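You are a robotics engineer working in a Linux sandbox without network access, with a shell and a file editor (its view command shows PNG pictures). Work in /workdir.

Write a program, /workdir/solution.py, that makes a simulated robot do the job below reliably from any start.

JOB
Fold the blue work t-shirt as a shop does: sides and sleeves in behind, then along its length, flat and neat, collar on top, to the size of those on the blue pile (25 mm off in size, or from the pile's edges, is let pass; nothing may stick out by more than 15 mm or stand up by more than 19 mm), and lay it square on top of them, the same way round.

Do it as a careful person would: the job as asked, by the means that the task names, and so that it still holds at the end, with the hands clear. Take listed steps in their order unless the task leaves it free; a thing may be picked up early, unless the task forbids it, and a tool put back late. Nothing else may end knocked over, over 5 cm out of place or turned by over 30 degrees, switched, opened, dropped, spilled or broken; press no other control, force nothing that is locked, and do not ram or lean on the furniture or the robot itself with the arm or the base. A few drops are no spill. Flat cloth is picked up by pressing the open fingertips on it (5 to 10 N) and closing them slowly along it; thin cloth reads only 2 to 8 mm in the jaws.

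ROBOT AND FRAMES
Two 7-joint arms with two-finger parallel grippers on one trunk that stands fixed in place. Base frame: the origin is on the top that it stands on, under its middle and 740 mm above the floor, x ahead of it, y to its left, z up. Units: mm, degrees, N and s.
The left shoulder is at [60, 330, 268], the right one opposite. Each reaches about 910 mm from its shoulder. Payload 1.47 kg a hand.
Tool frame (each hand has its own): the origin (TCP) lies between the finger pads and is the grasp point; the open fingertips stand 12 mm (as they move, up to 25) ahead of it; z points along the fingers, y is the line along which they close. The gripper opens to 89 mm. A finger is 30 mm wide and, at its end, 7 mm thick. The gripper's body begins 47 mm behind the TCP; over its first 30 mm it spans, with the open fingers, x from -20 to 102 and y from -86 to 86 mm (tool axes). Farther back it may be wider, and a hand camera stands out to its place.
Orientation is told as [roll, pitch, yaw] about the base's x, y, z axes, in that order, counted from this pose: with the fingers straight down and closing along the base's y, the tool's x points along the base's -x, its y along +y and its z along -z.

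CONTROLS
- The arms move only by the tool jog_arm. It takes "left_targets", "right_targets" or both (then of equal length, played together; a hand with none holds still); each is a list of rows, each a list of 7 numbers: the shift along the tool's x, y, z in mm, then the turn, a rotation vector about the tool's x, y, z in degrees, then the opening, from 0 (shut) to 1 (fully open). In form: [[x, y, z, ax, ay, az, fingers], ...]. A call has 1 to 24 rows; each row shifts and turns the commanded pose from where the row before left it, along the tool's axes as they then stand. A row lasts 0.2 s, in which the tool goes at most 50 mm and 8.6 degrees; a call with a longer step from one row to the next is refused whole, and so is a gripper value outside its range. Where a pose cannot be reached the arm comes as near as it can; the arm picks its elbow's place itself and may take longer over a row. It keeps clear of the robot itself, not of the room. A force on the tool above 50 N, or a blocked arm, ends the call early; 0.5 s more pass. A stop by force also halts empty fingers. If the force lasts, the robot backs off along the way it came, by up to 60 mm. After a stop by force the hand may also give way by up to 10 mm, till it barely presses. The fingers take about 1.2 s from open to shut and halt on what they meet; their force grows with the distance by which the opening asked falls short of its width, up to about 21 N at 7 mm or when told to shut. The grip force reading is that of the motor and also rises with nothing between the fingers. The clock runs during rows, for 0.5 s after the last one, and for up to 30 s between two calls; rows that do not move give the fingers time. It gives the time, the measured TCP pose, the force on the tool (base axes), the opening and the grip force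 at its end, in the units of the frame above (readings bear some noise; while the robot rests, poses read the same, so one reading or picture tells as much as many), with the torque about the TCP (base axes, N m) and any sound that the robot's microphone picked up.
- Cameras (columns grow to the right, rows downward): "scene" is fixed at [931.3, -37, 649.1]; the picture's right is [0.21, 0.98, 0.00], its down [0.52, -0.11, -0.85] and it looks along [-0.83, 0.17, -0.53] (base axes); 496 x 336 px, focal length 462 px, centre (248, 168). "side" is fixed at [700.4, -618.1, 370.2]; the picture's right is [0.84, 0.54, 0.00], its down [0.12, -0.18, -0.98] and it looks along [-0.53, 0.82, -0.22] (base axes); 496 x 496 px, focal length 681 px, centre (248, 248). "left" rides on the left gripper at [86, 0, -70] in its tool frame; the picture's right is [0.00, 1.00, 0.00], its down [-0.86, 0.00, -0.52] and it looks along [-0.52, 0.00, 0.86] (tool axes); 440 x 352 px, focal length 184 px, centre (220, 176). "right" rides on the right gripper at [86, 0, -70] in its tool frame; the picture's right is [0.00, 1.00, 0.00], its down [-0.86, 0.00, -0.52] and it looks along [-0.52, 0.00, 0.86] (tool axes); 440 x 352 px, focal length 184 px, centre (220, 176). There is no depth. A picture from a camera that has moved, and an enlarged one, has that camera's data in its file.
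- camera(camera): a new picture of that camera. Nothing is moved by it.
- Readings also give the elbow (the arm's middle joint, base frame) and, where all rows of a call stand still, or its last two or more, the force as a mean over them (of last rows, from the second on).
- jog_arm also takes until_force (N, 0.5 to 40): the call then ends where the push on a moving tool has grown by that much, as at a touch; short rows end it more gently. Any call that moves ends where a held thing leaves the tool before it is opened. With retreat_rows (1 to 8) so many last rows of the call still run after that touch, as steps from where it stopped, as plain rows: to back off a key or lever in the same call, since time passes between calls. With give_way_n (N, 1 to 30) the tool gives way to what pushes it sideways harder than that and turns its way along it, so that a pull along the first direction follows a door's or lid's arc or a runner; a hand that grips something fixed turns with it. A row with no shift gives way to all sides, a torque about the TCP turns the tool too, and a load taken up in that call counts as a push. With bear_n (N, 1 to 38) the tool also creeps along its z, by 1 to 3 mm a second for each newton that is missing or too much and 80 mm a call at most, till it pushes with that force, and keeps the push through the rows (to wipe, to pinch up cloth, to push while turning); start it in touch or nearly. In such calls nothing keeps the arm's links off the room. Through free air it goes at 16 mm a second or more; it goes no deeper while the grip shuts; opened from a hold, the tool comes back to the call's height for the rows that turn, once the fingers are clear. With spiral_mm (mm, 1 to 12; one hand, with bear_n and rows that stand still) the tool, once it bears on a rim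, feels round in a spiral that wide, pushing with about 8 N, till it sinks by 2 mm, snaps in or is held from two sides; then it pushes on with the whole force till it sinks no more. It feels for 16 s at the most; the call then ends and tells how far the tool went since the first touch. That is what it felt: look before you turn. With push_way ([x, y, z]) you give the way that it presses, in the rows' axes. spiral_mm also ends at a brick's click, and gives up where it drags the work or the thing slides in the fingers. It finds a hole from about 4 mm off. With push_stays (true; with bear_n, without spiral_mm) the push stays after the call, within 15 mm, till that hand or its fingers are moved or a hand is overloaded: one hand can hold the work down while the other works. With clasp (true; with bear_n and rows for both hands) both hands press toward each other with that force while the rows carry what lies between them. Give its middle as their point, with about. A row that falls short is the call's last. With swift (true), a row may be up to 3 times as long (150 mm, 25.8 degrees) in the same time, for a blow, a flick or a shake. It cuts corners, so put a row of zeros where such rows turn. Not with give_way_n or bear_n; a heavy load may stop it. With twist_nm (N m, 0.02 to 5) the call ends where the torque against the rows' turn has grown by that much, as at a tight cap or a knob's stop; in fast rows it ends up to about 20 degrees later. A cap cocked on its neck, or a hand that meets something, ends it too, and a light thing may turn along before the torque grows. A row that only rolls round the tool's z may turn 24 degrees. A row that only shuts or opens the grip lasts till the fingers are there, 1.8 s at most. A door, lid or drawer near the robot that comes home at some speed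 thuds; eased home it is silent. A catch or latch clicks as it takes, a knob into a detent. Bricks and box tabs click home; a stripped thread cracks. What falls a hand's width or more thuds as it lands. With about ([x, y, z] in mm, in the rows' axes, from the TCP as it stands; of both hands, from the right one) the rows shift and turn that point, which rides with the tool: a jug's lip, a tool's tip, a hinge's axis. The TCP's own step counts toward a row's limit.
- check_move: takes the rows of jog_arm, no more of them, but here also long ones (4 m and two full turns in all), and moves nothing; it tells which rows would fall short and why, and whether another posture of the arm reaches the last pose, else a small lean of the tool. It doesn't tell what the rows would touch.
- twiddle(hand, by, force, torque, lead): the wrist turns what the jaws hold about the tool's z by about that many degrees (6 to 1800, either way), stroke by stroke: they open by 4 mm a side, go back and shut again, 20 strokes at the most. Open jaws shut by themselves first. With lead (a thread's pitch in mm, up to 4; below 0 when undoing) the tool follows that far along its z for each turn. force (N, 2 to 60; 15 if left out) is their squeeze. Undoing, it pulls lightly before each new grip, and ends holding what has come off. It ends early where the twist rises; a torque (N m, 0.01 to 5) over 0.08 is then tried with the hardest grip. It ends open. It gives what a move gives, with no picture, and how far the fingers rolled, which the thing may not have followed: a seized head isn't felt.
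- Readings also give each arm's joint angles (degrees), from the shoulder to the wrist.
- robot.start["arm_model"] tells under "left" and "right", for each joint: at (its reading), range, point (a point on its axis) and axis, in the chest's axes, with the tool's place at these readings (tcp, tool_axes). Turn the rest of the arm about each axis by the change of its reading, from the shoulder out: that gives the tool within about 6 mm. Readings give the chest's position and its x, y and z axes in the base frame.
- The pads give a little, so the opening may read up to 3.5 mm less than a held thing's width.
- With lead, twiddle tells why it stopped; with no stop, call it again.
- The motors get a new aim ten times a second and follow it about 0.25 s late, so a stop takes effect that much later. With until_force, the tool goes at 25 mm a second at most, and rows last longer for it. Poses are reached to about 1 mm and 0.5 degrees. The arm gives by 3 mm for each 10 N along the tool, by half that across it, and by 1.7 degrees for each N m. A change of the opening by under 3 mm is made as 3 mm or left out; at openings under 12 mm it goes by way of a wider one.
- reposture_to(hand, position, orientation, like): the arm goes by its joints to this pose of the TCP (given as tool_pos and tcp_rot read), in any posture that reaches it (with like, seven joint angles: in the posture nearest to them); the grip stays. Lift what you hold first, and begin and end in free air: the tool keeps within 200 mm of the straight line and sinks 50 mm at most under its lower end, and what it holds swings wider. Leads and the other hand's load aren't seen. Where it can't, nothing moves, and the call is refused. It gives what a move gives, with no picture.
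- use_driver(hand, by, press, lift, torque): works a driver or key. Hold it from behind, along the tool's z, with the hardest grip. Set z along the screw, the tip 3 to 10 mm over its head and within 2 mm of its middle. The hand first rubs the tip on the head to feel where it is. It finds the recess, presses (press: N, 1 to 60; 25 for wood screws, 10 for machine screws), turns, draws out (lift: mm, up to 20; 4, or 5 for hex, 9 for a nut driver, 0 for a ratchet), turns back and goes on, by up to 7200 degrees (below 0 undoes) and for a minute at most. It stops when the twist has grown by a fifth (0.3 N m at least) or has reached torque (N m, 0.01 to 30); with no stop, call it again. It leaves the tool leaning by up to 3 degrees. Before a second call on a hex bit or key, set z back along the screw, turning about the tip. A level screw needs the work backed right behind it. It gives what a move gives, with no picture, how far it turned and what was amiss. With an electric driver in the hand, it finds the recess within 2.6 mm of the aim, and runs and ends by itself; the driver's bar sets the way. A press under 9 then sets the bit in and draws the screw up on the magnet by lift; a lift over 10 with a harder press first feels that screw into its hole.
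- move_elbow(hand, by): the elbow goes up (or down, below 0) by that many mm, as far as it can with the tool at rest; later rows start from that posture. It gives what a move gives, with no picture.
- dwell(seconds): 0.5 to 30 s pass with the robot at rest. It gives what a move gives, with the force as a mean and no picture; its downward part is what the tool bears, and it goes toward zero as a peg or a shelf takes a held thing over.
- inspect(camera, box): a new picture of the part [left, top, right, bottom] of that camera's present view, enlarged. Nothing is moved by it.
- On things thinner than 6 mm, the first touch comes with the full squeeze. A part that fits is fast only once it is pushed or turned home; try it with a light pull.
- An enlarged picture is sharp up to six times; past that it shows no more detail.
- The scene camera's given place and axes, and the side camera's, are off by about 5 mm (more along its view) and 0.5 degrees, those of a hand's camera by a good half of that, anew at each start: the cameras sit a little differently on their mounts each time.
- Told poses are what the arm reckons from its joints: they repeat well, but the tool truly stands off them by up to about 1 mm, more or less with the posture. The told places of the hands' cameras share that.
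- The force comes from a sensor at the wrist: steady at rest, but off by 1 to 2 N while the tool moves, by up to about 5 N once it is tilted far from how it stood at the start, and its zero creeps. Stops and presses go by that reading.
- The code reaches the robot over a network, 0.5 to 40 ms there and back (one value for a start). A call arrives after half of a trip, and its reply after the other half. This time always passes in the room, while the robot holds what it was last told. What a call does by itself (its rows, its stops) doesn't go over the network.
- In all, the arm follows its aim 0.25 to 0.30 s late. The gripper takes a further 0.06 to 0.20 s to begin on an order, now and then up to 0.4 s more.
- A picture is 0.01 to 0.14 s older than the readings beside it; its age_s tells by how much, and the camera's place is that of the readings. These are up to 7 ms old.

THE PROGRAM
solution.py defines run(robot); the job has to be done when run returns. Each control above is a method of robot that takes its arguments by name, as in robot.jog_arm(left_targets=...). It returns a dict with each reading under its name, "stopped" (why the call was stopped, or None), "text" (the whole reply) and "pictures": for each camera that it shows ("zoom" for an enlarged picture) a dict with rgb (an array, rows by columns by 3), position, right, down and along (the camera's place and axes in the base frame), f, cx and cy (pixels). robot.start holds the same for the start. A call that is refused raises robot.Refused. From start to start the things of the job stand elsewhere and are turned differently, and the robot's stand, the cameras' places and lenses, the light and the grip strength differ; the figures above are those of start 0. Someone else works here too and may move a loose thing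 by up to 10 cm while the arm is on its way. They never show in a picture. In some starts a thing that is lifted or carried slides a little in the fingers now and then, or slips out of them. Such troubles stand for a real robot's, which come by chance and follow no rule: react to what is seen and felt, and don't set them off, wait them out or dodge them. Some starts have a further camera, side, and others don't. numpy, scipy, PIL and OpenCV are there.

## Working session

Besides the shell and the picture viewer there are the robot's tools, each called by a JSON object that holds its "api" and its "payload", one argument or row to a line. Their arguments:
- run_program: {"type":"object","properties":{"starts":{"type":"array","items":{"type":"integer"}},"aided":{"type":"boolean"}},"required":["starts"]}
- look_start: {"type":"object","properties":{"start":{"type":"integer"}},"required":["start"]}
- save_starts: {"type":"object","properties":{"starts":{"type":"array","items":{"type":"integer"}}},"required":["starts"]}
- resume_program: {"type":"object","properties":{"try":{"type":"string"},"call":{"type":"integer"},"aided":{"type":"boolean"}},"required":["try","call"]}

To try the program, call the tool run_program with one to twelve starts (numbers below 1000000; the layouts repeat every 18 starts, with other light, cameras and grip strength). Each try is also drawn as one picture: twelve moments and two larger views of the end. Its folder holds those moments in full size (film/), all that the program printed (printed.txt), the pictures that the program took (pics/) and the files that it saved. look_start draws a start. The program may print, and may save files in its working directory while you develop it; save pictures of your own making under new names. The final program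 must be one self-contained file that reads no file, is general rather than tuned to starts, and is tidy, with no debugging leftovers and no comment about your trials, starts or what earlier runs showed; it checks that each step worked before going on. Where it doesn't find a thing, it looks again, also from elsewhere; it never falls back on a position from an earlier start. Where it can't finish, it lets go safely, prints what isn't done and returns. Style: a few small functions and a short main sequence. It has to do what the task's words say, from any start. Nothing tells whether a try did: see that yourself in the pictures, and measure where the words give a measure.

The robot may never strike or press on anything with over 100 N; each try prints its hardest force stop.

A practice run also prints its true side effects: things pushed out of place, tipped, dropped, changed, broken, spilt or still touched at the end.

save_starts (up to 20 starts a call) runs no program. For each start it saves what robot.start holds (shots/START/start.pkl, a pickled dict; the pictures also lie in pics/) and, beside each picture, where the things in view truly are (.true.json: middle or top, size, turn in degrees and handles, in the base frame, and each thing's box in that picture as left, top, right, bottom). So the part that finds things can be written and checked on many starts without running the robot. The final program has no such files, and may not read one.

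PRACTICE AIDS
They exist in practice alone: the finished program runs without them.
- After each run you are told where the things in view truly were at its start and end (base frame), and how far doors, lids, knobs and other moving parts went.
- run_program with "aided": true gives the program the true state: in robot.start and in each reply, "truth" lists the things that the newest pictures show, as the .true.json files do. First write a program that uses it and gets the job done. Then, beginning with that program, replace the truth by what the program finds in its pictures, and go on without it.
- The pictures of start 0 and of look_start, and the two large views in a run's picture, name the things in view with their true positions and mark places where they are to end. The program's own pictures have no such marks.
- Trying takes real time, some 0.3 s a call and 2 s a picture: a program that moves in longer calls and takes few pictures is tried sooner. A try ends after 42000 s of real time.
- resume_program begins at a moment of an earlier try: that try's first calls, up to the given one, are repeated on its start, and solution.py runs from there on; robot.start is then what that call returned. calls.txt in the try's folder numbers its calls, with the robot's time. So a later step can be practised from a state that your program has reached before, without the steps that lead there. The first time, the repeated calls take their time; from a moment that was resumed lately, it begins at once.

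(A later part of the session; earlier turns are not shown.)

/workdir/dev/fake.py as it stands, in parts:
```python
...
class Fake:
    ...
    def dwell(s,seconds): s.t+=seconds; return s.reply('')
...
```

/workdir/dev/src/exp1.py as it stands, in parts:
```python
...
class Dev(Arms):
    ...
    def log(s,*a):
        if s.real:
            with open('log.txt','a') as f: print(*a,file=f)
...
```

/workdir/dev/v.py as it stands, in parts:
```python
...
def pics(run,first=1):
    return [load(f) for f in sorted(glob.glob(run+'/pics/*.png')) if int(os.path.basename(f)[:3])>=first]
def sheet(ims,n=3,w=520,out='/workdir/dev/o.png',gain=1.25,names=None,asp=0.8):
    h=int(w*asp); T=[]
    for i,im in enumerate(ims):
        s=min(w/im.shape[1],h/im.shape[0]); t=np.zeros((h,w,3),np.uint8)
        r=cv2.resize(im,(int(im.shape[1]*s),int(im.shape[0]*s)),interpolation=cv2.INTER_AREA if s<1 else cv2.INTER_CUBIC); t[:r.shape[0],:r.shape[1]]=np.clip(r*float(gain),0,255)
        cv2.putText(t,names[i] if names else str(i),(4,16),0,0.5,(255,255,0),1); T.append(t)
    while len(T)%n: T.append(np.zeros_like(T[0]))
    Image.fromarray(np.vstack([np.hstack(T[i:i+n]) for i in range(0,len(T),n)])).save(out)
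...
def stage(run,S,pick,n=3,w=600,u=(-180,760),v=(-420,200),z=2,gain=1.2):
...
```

View /workdir/dev/o.png

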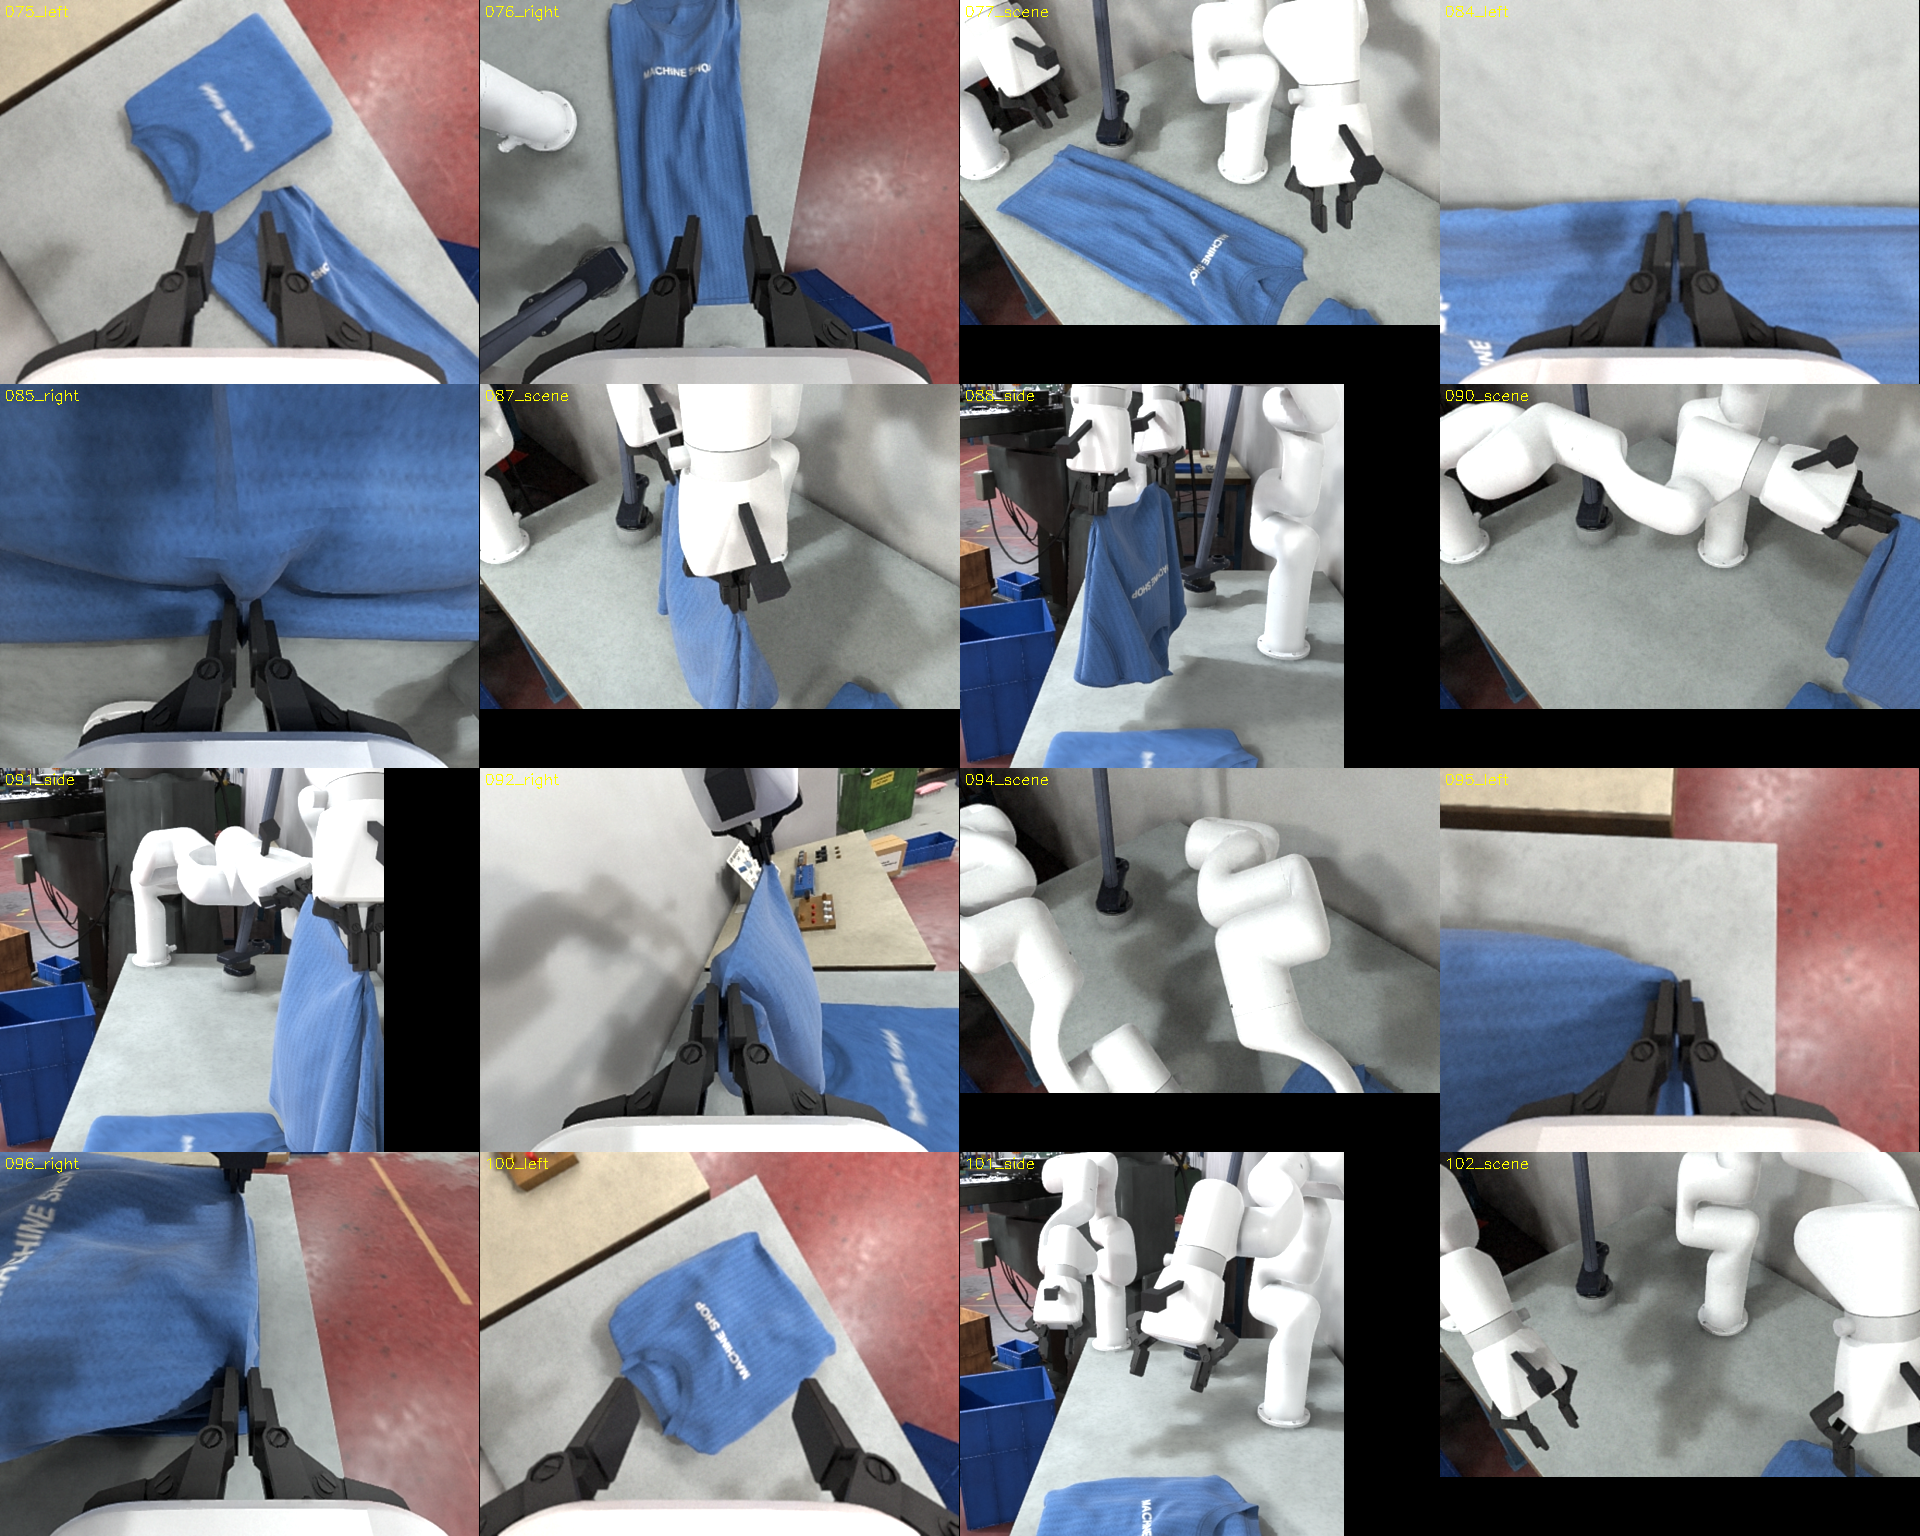

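```bash
cd /workdir; for s in 1 2 3 5 7 8 9 11 13 14 15; do echo "== $s $(head -1 runs/011_start$s/log.txt | grep -o "'tension.*dstep': [0-9]*")"; grep -A1 -E "D look" runs/011_start$s/log.txt | grep pic | head -1; grep -E "D pinch|D lift|D drape" runs/011_start$s/log.txt | tail -3 | sed -E 's/q\[[^]]*\]//g; s/F\[[^]]*\]//g'; grep pic runs/011_start$s/log.txt | tail -1; done; which gcc g++ cc clang; python3 -c "import numba" ; python3 -c "import mujoco"; cat runs/011_start2/printed.txt; sed -n 55,70p runs/011_start2/calls.txt | cut -c1-200
```

```text
== 1 'tension': 10, 'lift': 245, 'lean': 0, 'back': 225, 'spin': 0, 'dten': 8, 'dstep': 48
   pic left [[-64, -174, 2], [-40, -233, 2], [455, -3, 11], [482, -120, 1], [574, -44, 2]] top 42.0 open 0.5
68 D pinch t110.6 r2371 |l [271, -233, 2]  w2.8  |r [216, -1, 4]  w4.3  
71 D lift t113.5 r2449 |l [562, -212, 406]  w2.8  |r [338, -109, 405]  w3.7  
78 D drape t120.2 r2623 |l [921, -230, 52]  w2.5  |r [683, -265, 57]  w3.1  
   pic scene [[566, -4, 23], [883, 62, 42], [856, 45, 45], [657, -16, 42], [675, 69, 45]] top 88.0 open 0.33
== 2 'tension': 18, 'lift': 245, 'lean': 20, 'back': 225, 'spin': 0, 'dten': 8, 'dstep': 48
   pic left [[-42, -170, 2], [-29, -218, 2], [462, 6, 6], [471, -120, 1], [586, -33, 2]] top 35.0 open 0.52
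68 D pinch t123.1 r2651 |l [283, -226, 2]  w3.6  |r [225, 6, 5]  w7.2  
71 D lift t126.2 r2722 |l [561, -214, 406]  w2.5  |r [339, -110, 405]  w6.5  
78 D drape t132.8 r2872 |l [919, -276, 51]  w2.5  |r [673, -281, 53]  w4.8  
   pic scene [[674, -4, 45], [913, 4, 42], [896, 8, 59], [753, -52, 50], [761, 58, 41]] top 85.0 open 0.33
== 3 'tension': 25, 'lift': 245, 'lean': 20, 'back': 225, 'spin': 90, 'dten': 8, 'dstep': 48
   pic left [[-72, -133, 2], [-28, -239, 1], [477, -7, 3], [461, -82, 1], [582, -26, 2]] top 29.0 open 0.53
68 D pinch t105.3 r2546 |l [258, -233, 4]  w4.4  |r [201, -2, 4]  w7.2  
71 D lift t109.3 r2642 |l [561, -215, 407]  w4.0  |r [339, -110, 405]  w6.4  
78 D drape t116.4 r2808 |l [928, -262, 54]  w4.0  |r [687, -270, 54]  w4.8  
   pic scene [[672, -42, 42], [974, -71, 2], [921, 52, 41], [741, -41, 40], [776, 91, 28]] top 88.0 open 0.37
== 5 'tension': 25, 'lift': 245, 'lean': 0, 'back': 225, 'spin': 90, 'dten': 8, 'dstep': 25
   pic left [[-72, -139, 2], [-19, -228, 1], [484, -8, 6], [462, -126, 2], [590, -31, 2]] top 28.0 open 0.53
68 D pinch t109.1 r2544 |l [266, -234, 4]  w3.7  |r [210, -1, 4]  w4.8  
71 D lift t112.4 r2624 |l [561, -214, 406]  w3.7  |r [342, -112, 404]  w4.4  
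78 D drape t120.8 r2818 |l [882, -218, 54]  w3.7  |r [644, -177, 55]  w4.1  
   pic scene [[653, 58, 17], [933, -12, 28], [879, 60, 46], [716, 55, 40], [768, 141, 50]] top 95.0 open 0.35
== 7 'tension': 10, 'lift': 245, 'lean': 20, 'back': 225, 'spin': 90, 'dten': 8, 'dstep': 25
   pic left [[-74, -151, 2], [-25, -258, 2], [460, 17, 10], [472, -107, 2], [584, -28, 2]] top 24.0 open 0.53
68 D pinch t108.2 r2464 |l [288, -224, 4]  w4.0  |r [230, 7, 4]  w5.6  
71 D lift t111.2 r2540 |l [563, -212, 405]  w4.0  |r [340, -111, 406]  w4.8  
78 D drape t119.8 r2739 |l [894, -289, 54]  w4.0  |r [650, -264, 51]  w4.8  
   pic scene [[670, 10, 43], [940, -29, 25], [865, -21, 43], [721, -16, 42], [802, 38, 41]] top 86.0 open 0.33
== 8 'tension': 18, 'lift': 245, 'lean': 0, 'back': 200, 'spin': 0, 'dten': 8, 'dstep': 25
   pic left [[-71, -156, 2], [-21, -213, 4], [462, -14, 5], [474, -113, 5], [583, -34, 2]] top 39.0 open 0.5
68 D pinch t116.1 r2448 |l [284, -229, 2]  w3.6  |r [228, 3, 4]  w4.8  
71 D lift t120.0 r2548 |l [559, -214, 408]  w2.4  |r [340, -110, 405]  w4.4  
78 D drape t128.9 r2762 |l [908, -277, 52]  w2.7  |r [662, -269, 54]  w4.1  
   pic scene [[598, 13, 13], [864, -21, 41], [882, -7, 42], [744, -24, 52], [723, 57, 47]] top 99.0 open 0.31
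== 9 'tension': 18, 'lift': 270, 'lean': 20, 'back': 225, 'spin': 90, 'dten': 8, 'dstep': 48
   pic left [[-33, -156, 2], [-8, -214, 5], [486, -21, 8], [474, -94, 1], [589, -45, 11]] top 44.0 open 0.53
68 D pinch t115.7 r2623 |l [289, -224, 3]  w3.1  |r [231, 7, 2]  w3.1  
71 D lift t119.0 r2692 |l [561, -213, 407]  w3.1  |r [340, -109, 405]  w2.9  
78 D drape t125.2 r2818 |l [940, -291, 51]  w3.1  |r [699, -311, 50]  w2.9  
   pic scene [[648, -57, 29], [942, -21, 3], [935, -4, 40], [698, -40, 56], [796, 71, 35]] top 87.0 open 0.38
== 11 'tension': 18, 'lift': 270, 'lean': 0, 'back': 250, 'spin': 90, 'dten': 8, 'dstep': 48
   pic left [[-50, -155, 2], [-24, -216, 2], [465, 10, 6], [465, -138, 1], [589, -39, 2]] top 40.0 open 0.51
68 D pinch t119.7 r2870 |l [286, -228, 2]  w4.3  |r [230, 3, 5]  w4.3  
71 D lift t123.5 r2961 |l [558, -215, 407]  w4.3  |r [341, -111, 405]  w4.0  
78 D drape t130.2 r3149 |l [879, -265, 53]  w4.3  |r [636, -238, 51]  w3.6  
   pic scene [[703, 21, 41], [886, -2, 41], [854, 10, 45], [728, 12, 60], [741, 106, 40]] top 88.0 open 0.34
== 13 'tension': 30, 'lift': 245, 'lean': 20, 'back': 225, 'spin': 0, 'dten': 8, 'dstep': 48
   pic left [[-75, -123, 3], [-35, -235, 1], [455, 8, 6], [467, -115, 1], [590, -30, 2]] top 27.0 open 0.52
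68 D pinch t113.7 r2832 |l [289, -225, 4]  w6.5  |r [231, 6, 4]  w3.6  
71 D lift t116.7 r2896 |l [562, -212, 406]  w4.8  |r [340, -109, 407]  w2.9  
78 D drape t122.6 r2981 |l [916, -216, 58]  w4.8  |r [671, -205, 53]  w2.9  
   pic scene [[655, 62, 2], [974, 31, 8], [844, 57, 45], [694, 55, 46], [829, 129, 47]] top 77.0 open 0.35
== 14 'tension': 18, 'lift': 245, 'lean': 20, 'back': 200, 'spin': 0, 'dten': 8, 'dstep': 25
   pic left [[-71, -161, 2], [-21, -248, 2], [477, -18, 4], [470, -112, 1], [585, -32, 2]] top 31.0 open 0.51
68 D pinch t119.7 r2629 |l [291, -224, 4]  w3.3  |r [232, 8, 4]  w5.3  
71 D lift t122.8 r2705 |l [560, -213, 406]  w2.9  |r [339, -113, 406]  w4.8  
78 D drape t130.8 r2875 |l [906, -256, 50]  w2.9  |r [665, -264, 53]  w4.0  
   pic scene [[640, 28, 49], [913, -13, 15], [920, 33, 31], [728, -60, 45], [713, 65, 42]] top 85.0 open 0.35
== 15 'tension': 5, 'lift': 245, 'lean': 0, 'back': 225, 'spin': 90, 'dten': 8, 'dstep': 48
   pic left [[-62, -170, 2], [-40, -221, 2], [452, 5, 10], [470, -106, 1], [581, -36, 2]] top 45.0 open 0.49
68 D pinch t110.1 r2257 |l [285, -229, 2]  w2.9  |r [228, 3, 3]  w0.0  
71 D lift t113.9 r2336 |l [560, -212, 408]  w2.0  |r [341, -109, 405]  w0.0  
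78 D drape t120.7 r2506 |l [906, -219, 51]  w2.0  |r [663, -222, 54]  w0.0  
   pic scene [[805, -135, 47], [882, 32, 42], [808, 57, 94], [622, 3, 2], [767, 51, 52]] top 120.0 open 0.24
55 100.3 s camera
56 102.7 s jog_arm
57 102.7 s camera
58 104.1 s jog_arm
59 105.0 s jog_arm
60 108.2 s reposture_to
61 109.7 s reposture_to
62 109.7 s camera
63 109.8 s camera
64 109.8 s camera
65 112.7 s reposture_to
66 114.4 s reposture_to
67 116.0 s jog_arm
68 123.1 s jog_arm
69 123.2 s camera
70 123.2 s camerawhich: no gcc in (/usr/local/sbin:/usr/local/bin:/usr/sbin:/usr/bin:/sbin:/bin)
which: no g++ in (/usr/local/sbin:/usr/local/bin:/usr/sbin:/usr/bin:/sbin:/bin)
which: no cc in (/usr/local/sbin:/usr/local/bin:/usr/sbin:/usr/bin:/sbin:/bin)
which: no clang in (/usr/local/sbin:/usr/local/bin:/usr/sbin:/usr/bin:/sbin:/bin)
Traceback (most recent call last):
  File "<string>", line 1, in <module>
    import numba
ModuleNotFoundError: No module named 'numba'
```

```bash
cd /workdir; cat shots/2/pics/*scene*.true.json 2>/dev/null | head -c 3000; ls shots/2 shots/2/pics
```

```text
{"time_s": 0.0, "things": [{"name": "blue work t-shirt", "centre": [302.0, 102.0, 17.0], "corners": [[444.0, 310.0, 35.0], [90.0, 121.0, 3.0], [151.0, -140.0, 3.0], [418.0, 58.0, 10.0]], "top_z": 65.0, "own_corners": [[306.0, -102.0, 2.0], [327.0, 81.0, 6.0], [339.0, 0.0, 1.0], [133.0, -120.0, 3.0]], "lies_open": 0.29, "neck": [102.0, 93.0, 6.0], "box": [91, 177, 294, 320]}, {"name": "folded blue t-shirt", "centre": [636.0, 474.0, 29.0], "size": [286.0, 372.0, 20.0], "yaw": 47.0, "tilt": 0, "foot_top_z": [20.0, 39.0], "box": [356, 308, 433, 336]}, {"name": "folded blue t-shirt", "centre": [628.0, 473.0, 9.0], "size": [286.0, 372.0, 20.0], "yaw": 45.0, "tilt": 0, "foot_top_z": [-4.0, 22.0]}]}shots/2:
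pics
start.pkl

shots/2/pics:
000_left.json
000_left.png
000_left.true.json
000_right.json
000_right.png
000_right.true.json
000_scene.json
000_scene.png
000_scene.true.json
000_side.json
000_side.png
000_side.true.json
```

```bash
cd /workdir/dev; python3 -c "
from v import *
ims=[];N=[]
for s in (1,9,11,15,7,13,5,3,2):
    P=pics(f'/workdir/runs/011_start{s}',70)
    p=[q for q in P if 'scene' in q['name']][0]
    ims.append(p['rgb'][130:,20:420]);N.append(str(s))
sheet(ims,3,660,names=N,asp=.52)
"
```

```text
(no output)
```

View /workdir/dev/o.png

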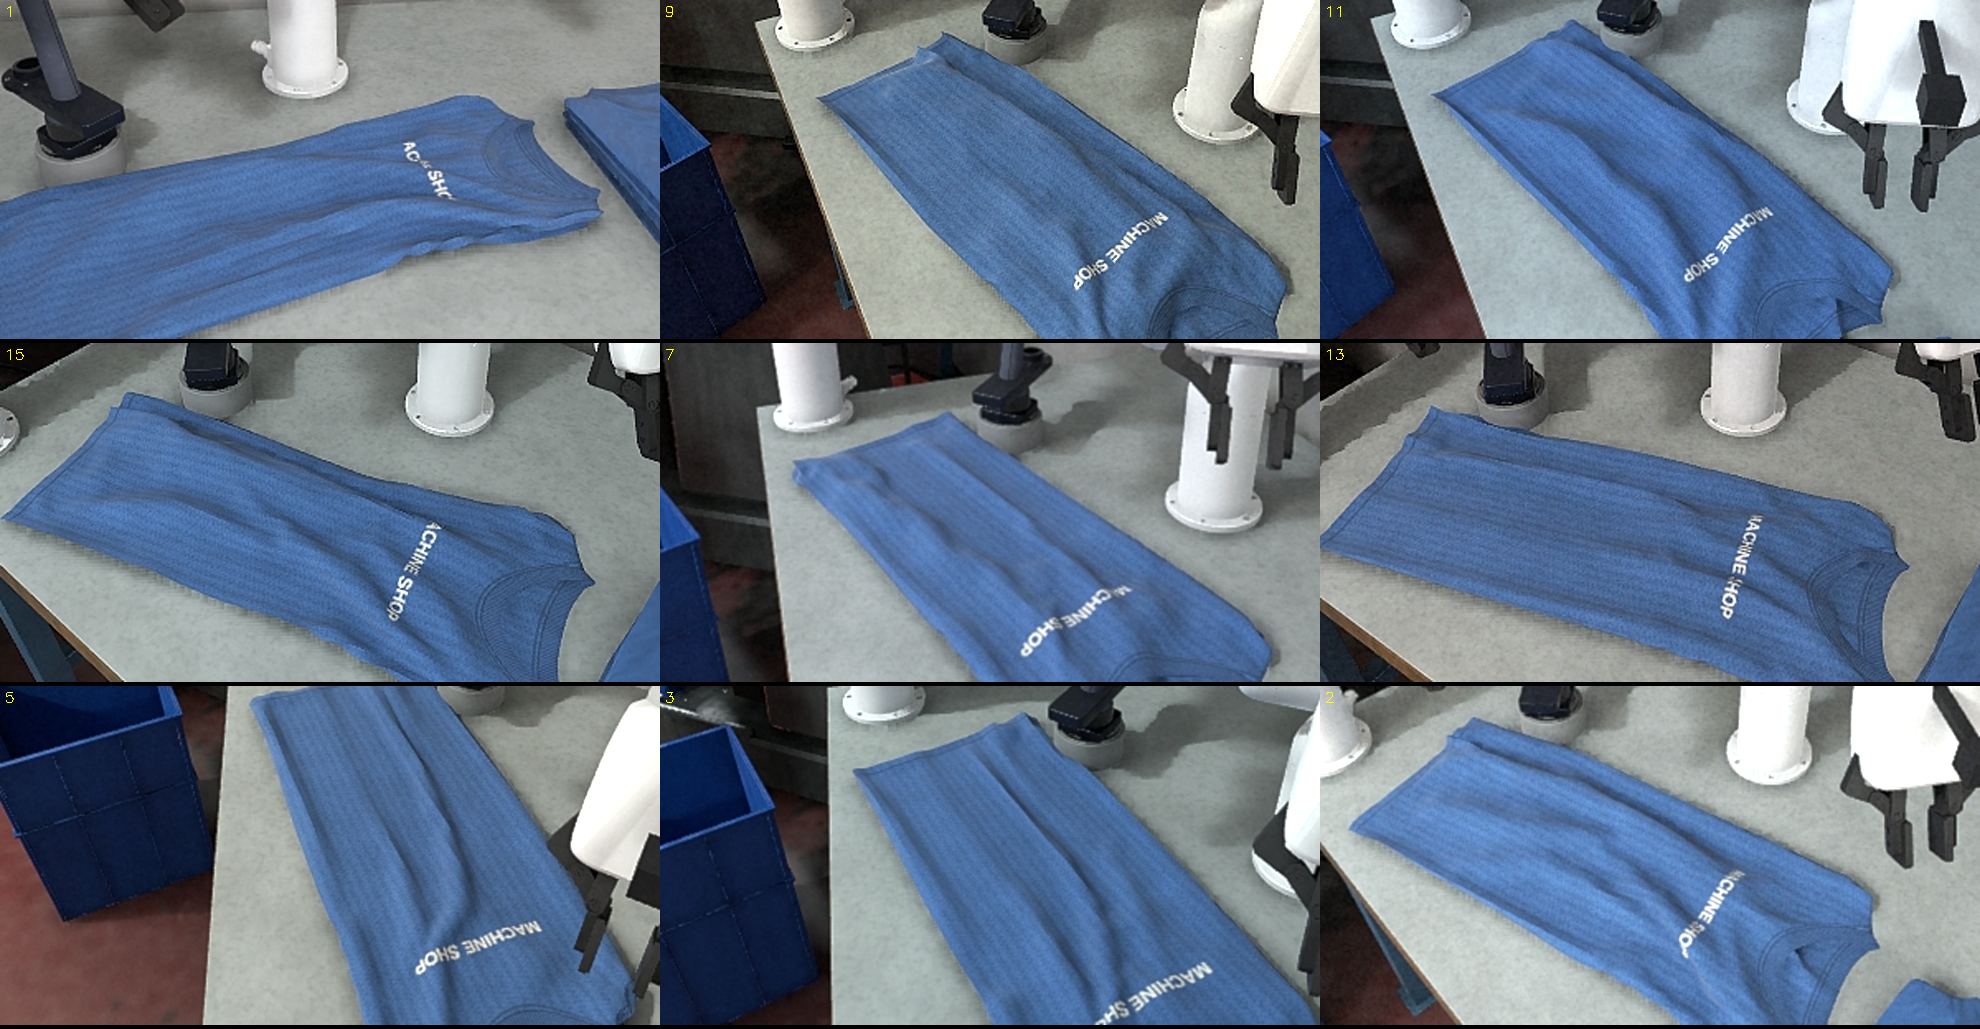

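```bash
cd /workdir; python3 - <<'E'
import re
for s in (1,2,3,4,5,7,8,9,11,13,14,15):
    L=[l for l in open(f'runs/011_start{s}/log.txt') if re.match(r'\d+ ',l)]
    T={int(l.split()[0]):(float(re.search(r' t([\d.]+) ',l)[1]),int(re.search(r' r(\d+) ',l)[1]),re.findall(r'\] w([\d.]+)',l),re.findall(r'\|[lr] \[[^]]*, (-?\d+)\]',l)) for l in L}
    out=[]
    for n in sorted(T):
        if n-1 in T and any(34<float(a)<37 and float(b)<10 for a,b in zip(T[n-1][2],T[n][2])): out.append(f"{T[n][0]-T[n-1][0]:.1f}s/{T[n][1]-T[n-1][1]} w{[b for a,b in zip(T[n-1][2],T[n][2]) if 34<float(a)<37 and float(b)<10]}")
    print(s,*out)
E
cat runs/011_start7/printed.txt | head
```

```text
1 3.1s/95 w['4.0'] 3.1s/120 w['4.0'] 7.4s/203 w['3.7'] 6.8s/154 w['4.0'] 7.2s/211 w['4.3', '2.8'] 7.4s/213 w['2.8', '4.3']
2 7.6s/238 w['4.8'] 6.9s/231 w['4.4'] 7.5s/204 w['4.0'] 7.0s/170 w['4.0'] 7.6s/228 w['3.6', '2.9'] 7.1s/202 w['3.6', '7.2']
3 2.5s/83 w['4.8'] 3.0s/100 w['3.2'] 6.9s/210 w['3.6'] 7.0s/176 w['4.0'] 3.4s/116 w['3.6', '4.4'] 7.1s/252 w['4.4', '7.2']
4 7.4s/213 w['3.6'] 3.4s/105 w['3.6'] 2.5s/80 w['4.8'] 6.7s/156 w['3.6'] 7.2s/201 w['3.6', '0.0'] 11.3s/334 w['1.7', '3.1']
5 3.4s/96 w['4.1'] 2.5s/89 w['3.7'] 7.2s/207 w['4.4'] 7.2s/162 w['4.4'] 7.1s/224 w['4.1', '3.7'] 7.4s/217 w['3.7', '4.8']
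7 3.2s/91 w['4.4'] 3.2s/100 w['4.0'] 3.0s/85 w['4.4'] 7.2s/194 w['3.6'] 7.4s/198 w['4.0', '3.6'] 7.4s/217 w['4.0', '5.6']
8 7.2s/213 w['4.4'] 4.0s/126 w['4.1'] 3.6s/93 w['4.4'] 7.2s/177 w['3.6'] 7.5s/211 w['2.4', '2.7'] 7.2s/206 w['3.6', '4.8']
9 7.2s/221 w['4.3'] 3.3s/103 w['3.6'] 7.1s/187 w['2.9'] 7.1s/168 w['3.6'] 7.3s/216 w['4.0', '2.4'] 7.5s/204 w['3.1', '3.1']
11 10.0s/315 w['4.9'] 3.2s/109 w['4.0'] 7.4s/169 w['4.3'] 7.0s/170 w['3.6'] 7.2s/201 w['4.0', '3.2'] 7.2s/156 w['4.3', '4.3']
13 3.4s/109 w['4.0'] 2.9s/119 w['4.0'] 10.7s/324 w['3.6'] 6.8s/153 w['4.3'] 7.3s/203 w['3.6', '4.8'] 7.2s/204 w['6.5', '3.6']
14 7.6s/213 w['4.0'] 3.0s/106 w['4.0'] 7.0s/209 w['3.3'] 7.0s/174 w['3.5'] 7.7s/211 w['3.3', '3.3'] 7.2s/209 w['3.3', '5.3']
15 2.9s/97 w['4.0'] 7.2s/225 w['3.6'] 3.1s/103 w['4.0'] 6.7s/159 w['3.6'] 7.1s/237 w['4.0', '3.2'] 7.3s/195 w['2.9', '0.0']
```

```bash
cd /workdir; cat > solution.py <<'E'
import time
def run(robot):
    t=time.time(); print('begin',time.strftime('%H:%M:%S'),list(robot.start.keys()))
    r=robot.dwell(seconds=1.0)
    print('end',time.strftime('%H:%M:%S'),time.time()-t)
E
```

```text
(no output)
```

{"api": "resume_program", "payload": {
  "try": "011_start2",
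  "call": 10,
  "aided": true
}}

```text
start 2: the program ran to its end; ended at 25 s after 1 calls; force stops 0; side effects: crew tee is still touched; picture: runs/012_start2/film.png
truly, at the start (base frame, mm): blue work t-shirt middle [302.0, 102.0, 17.0], its own corners (two of the hem, then the upper outer ends) [[306.0, -102.0, 2.0], [327.0, 81.0, 6.0], [339.0, 0.0, 1.0], [133.0, -120.0, 3.0]], the middle of its top edge [102.0, 93.0, 6.0], 29% lying open; folded blue t-shirt middle [636.0, 474.0, 29.0], turned 47.0 degrees; folded blue t-shirt middle [628.0, 473.0, 9.0], turned 45.0 degrees
truly, at the end (base frame, mm): blue work t-shirt middle [312.0, 115.0, 33.0], its own corners (two of the hem, then the upper outer ends) [[307.0, -102.0, 4.0], [327.0, 81.0, 6.0], [339.0, 0.0, 1.0], [240.0, 89.0, 204.0]], the middle of its top edge [101.0, 93.0, 6.0], 24% lying open
begin 13:18:40 ['stopped', 'text', 'time', 'left_tool_pos', 'left_tcp_rot', 'left_wrist_force', 'left_wrist_torque', 'left_gripper_width', 'left_grasp_force', 'left_joint angles', 'left_elbow', 'right_tool_pos', 'right_tcp_rot', 'right_wrist_force', 'right_wrist_torque', 'right_gripper_width', 'right_grasp_force', 'right_joint angles', 'right_elbow', 'chest position', 'chest axes', 'taken', 'truth', 'pictures', 'arm_model']
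end 13:18:56 16.752605438232422
```

{"api": "resume_program", "payload": {
  "try": "011_start7",
  "call": 8,
  "aided": true
}}

```text
start 7: the program ran to its end; ended at 18 s after 1 calls; force stops 0; side effects: crew tee is still touched; picture: runs/013_start7/film.png
truly, at the start (base frame, mm): blue work t-shirt middle [322.0, 77.0, 17.0], its own corners (two of the hem, then the upper outer ends) [[290.0, -124.0, 2.0], [343.0, 52.0, 6.0], [340.0, -30.0, 1.0], [116.0, -112.0, 3.0]], the middle of its top edge [123.0, 103.0, 6.0], 29% lying open; folded blue t-shirt middle [634.0, 476.0, 29.0], turned 39.0 degrees; folded blue t-shirt middle [632.0, 480.0, 9.0], turned 37.0 degrees
truly, at the end (base frame, mm): blue work t-shirt middle [321.0, 76.0, 17.0], its own corners (two of the hem, then the upper outer ends) [[290.0, -125.0, 2.0], [343.0, 52.0, 6.0], [340.0, -30.0, 1.0], [115.0, -104.0, 5.0]], the middle of its top edge [122.0, 104.0, 6.0], 29% lying open
begin 13:20:28 ['stopped', 'text', 'time', 'left_tool_pos', 'left_tcp_rot', 'left_wrist_force', 'left_mean force', 'left_wrist_torque', 'left_gripper_width', 'left_grasp_force', 'left_joint angles', 'left_elbow', 'right_tool_pos', 'right_tcp_rot', 'right_wrist_force', 'right_mean force', 'right_wrist_torque', 'right_gripper_width', 'right_grasp_force', 'right_joint angles', 'right_elbow', "left joints allow a turn about the tool's z of", 'chest position', 'chest axes', 'truth', 'pictures', 'arm_model']
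end 13:20:45 17.18010973930359
```

```bash
ls /workdir/runs | tail -4
```

```text
011_start8
011_start9
012_start2
013_start7
```

```bash
cd /workdir/dev; python3 -c "
from v import *
stage(11,[3,5,7,2],lambda L,R,P:[L[5],R[6]],n=2,w=940,u=(-150,720),v=(-380,170),z=8)
"; grep -n "D look" /workdir/runs/011_start3/log.txt | cut -c1-60; sed -n 58,68p /workdir/runs/011_start3/calls.txt
```

```text
62:60 D look t90.6 r2133 |l [629, -47, 304] F[-0.7, -1.0, -0
63:61 D look t92.9 r2184 |l [629, -47, 304] F[-0.4, -1.1, 0.
58 86.5 s jog_arm
59 88.3 s jog_arm
60 90.6 s reposture_to
61 92.9 s reposture_to
62 92.9 s camera
63 92.9 s camera
64 92.9 s camera
65 94.9 s reposture_to
66 96.7 s reposture_to
67 98.2 s jog_arm
68 105.3 s jog_arm
```

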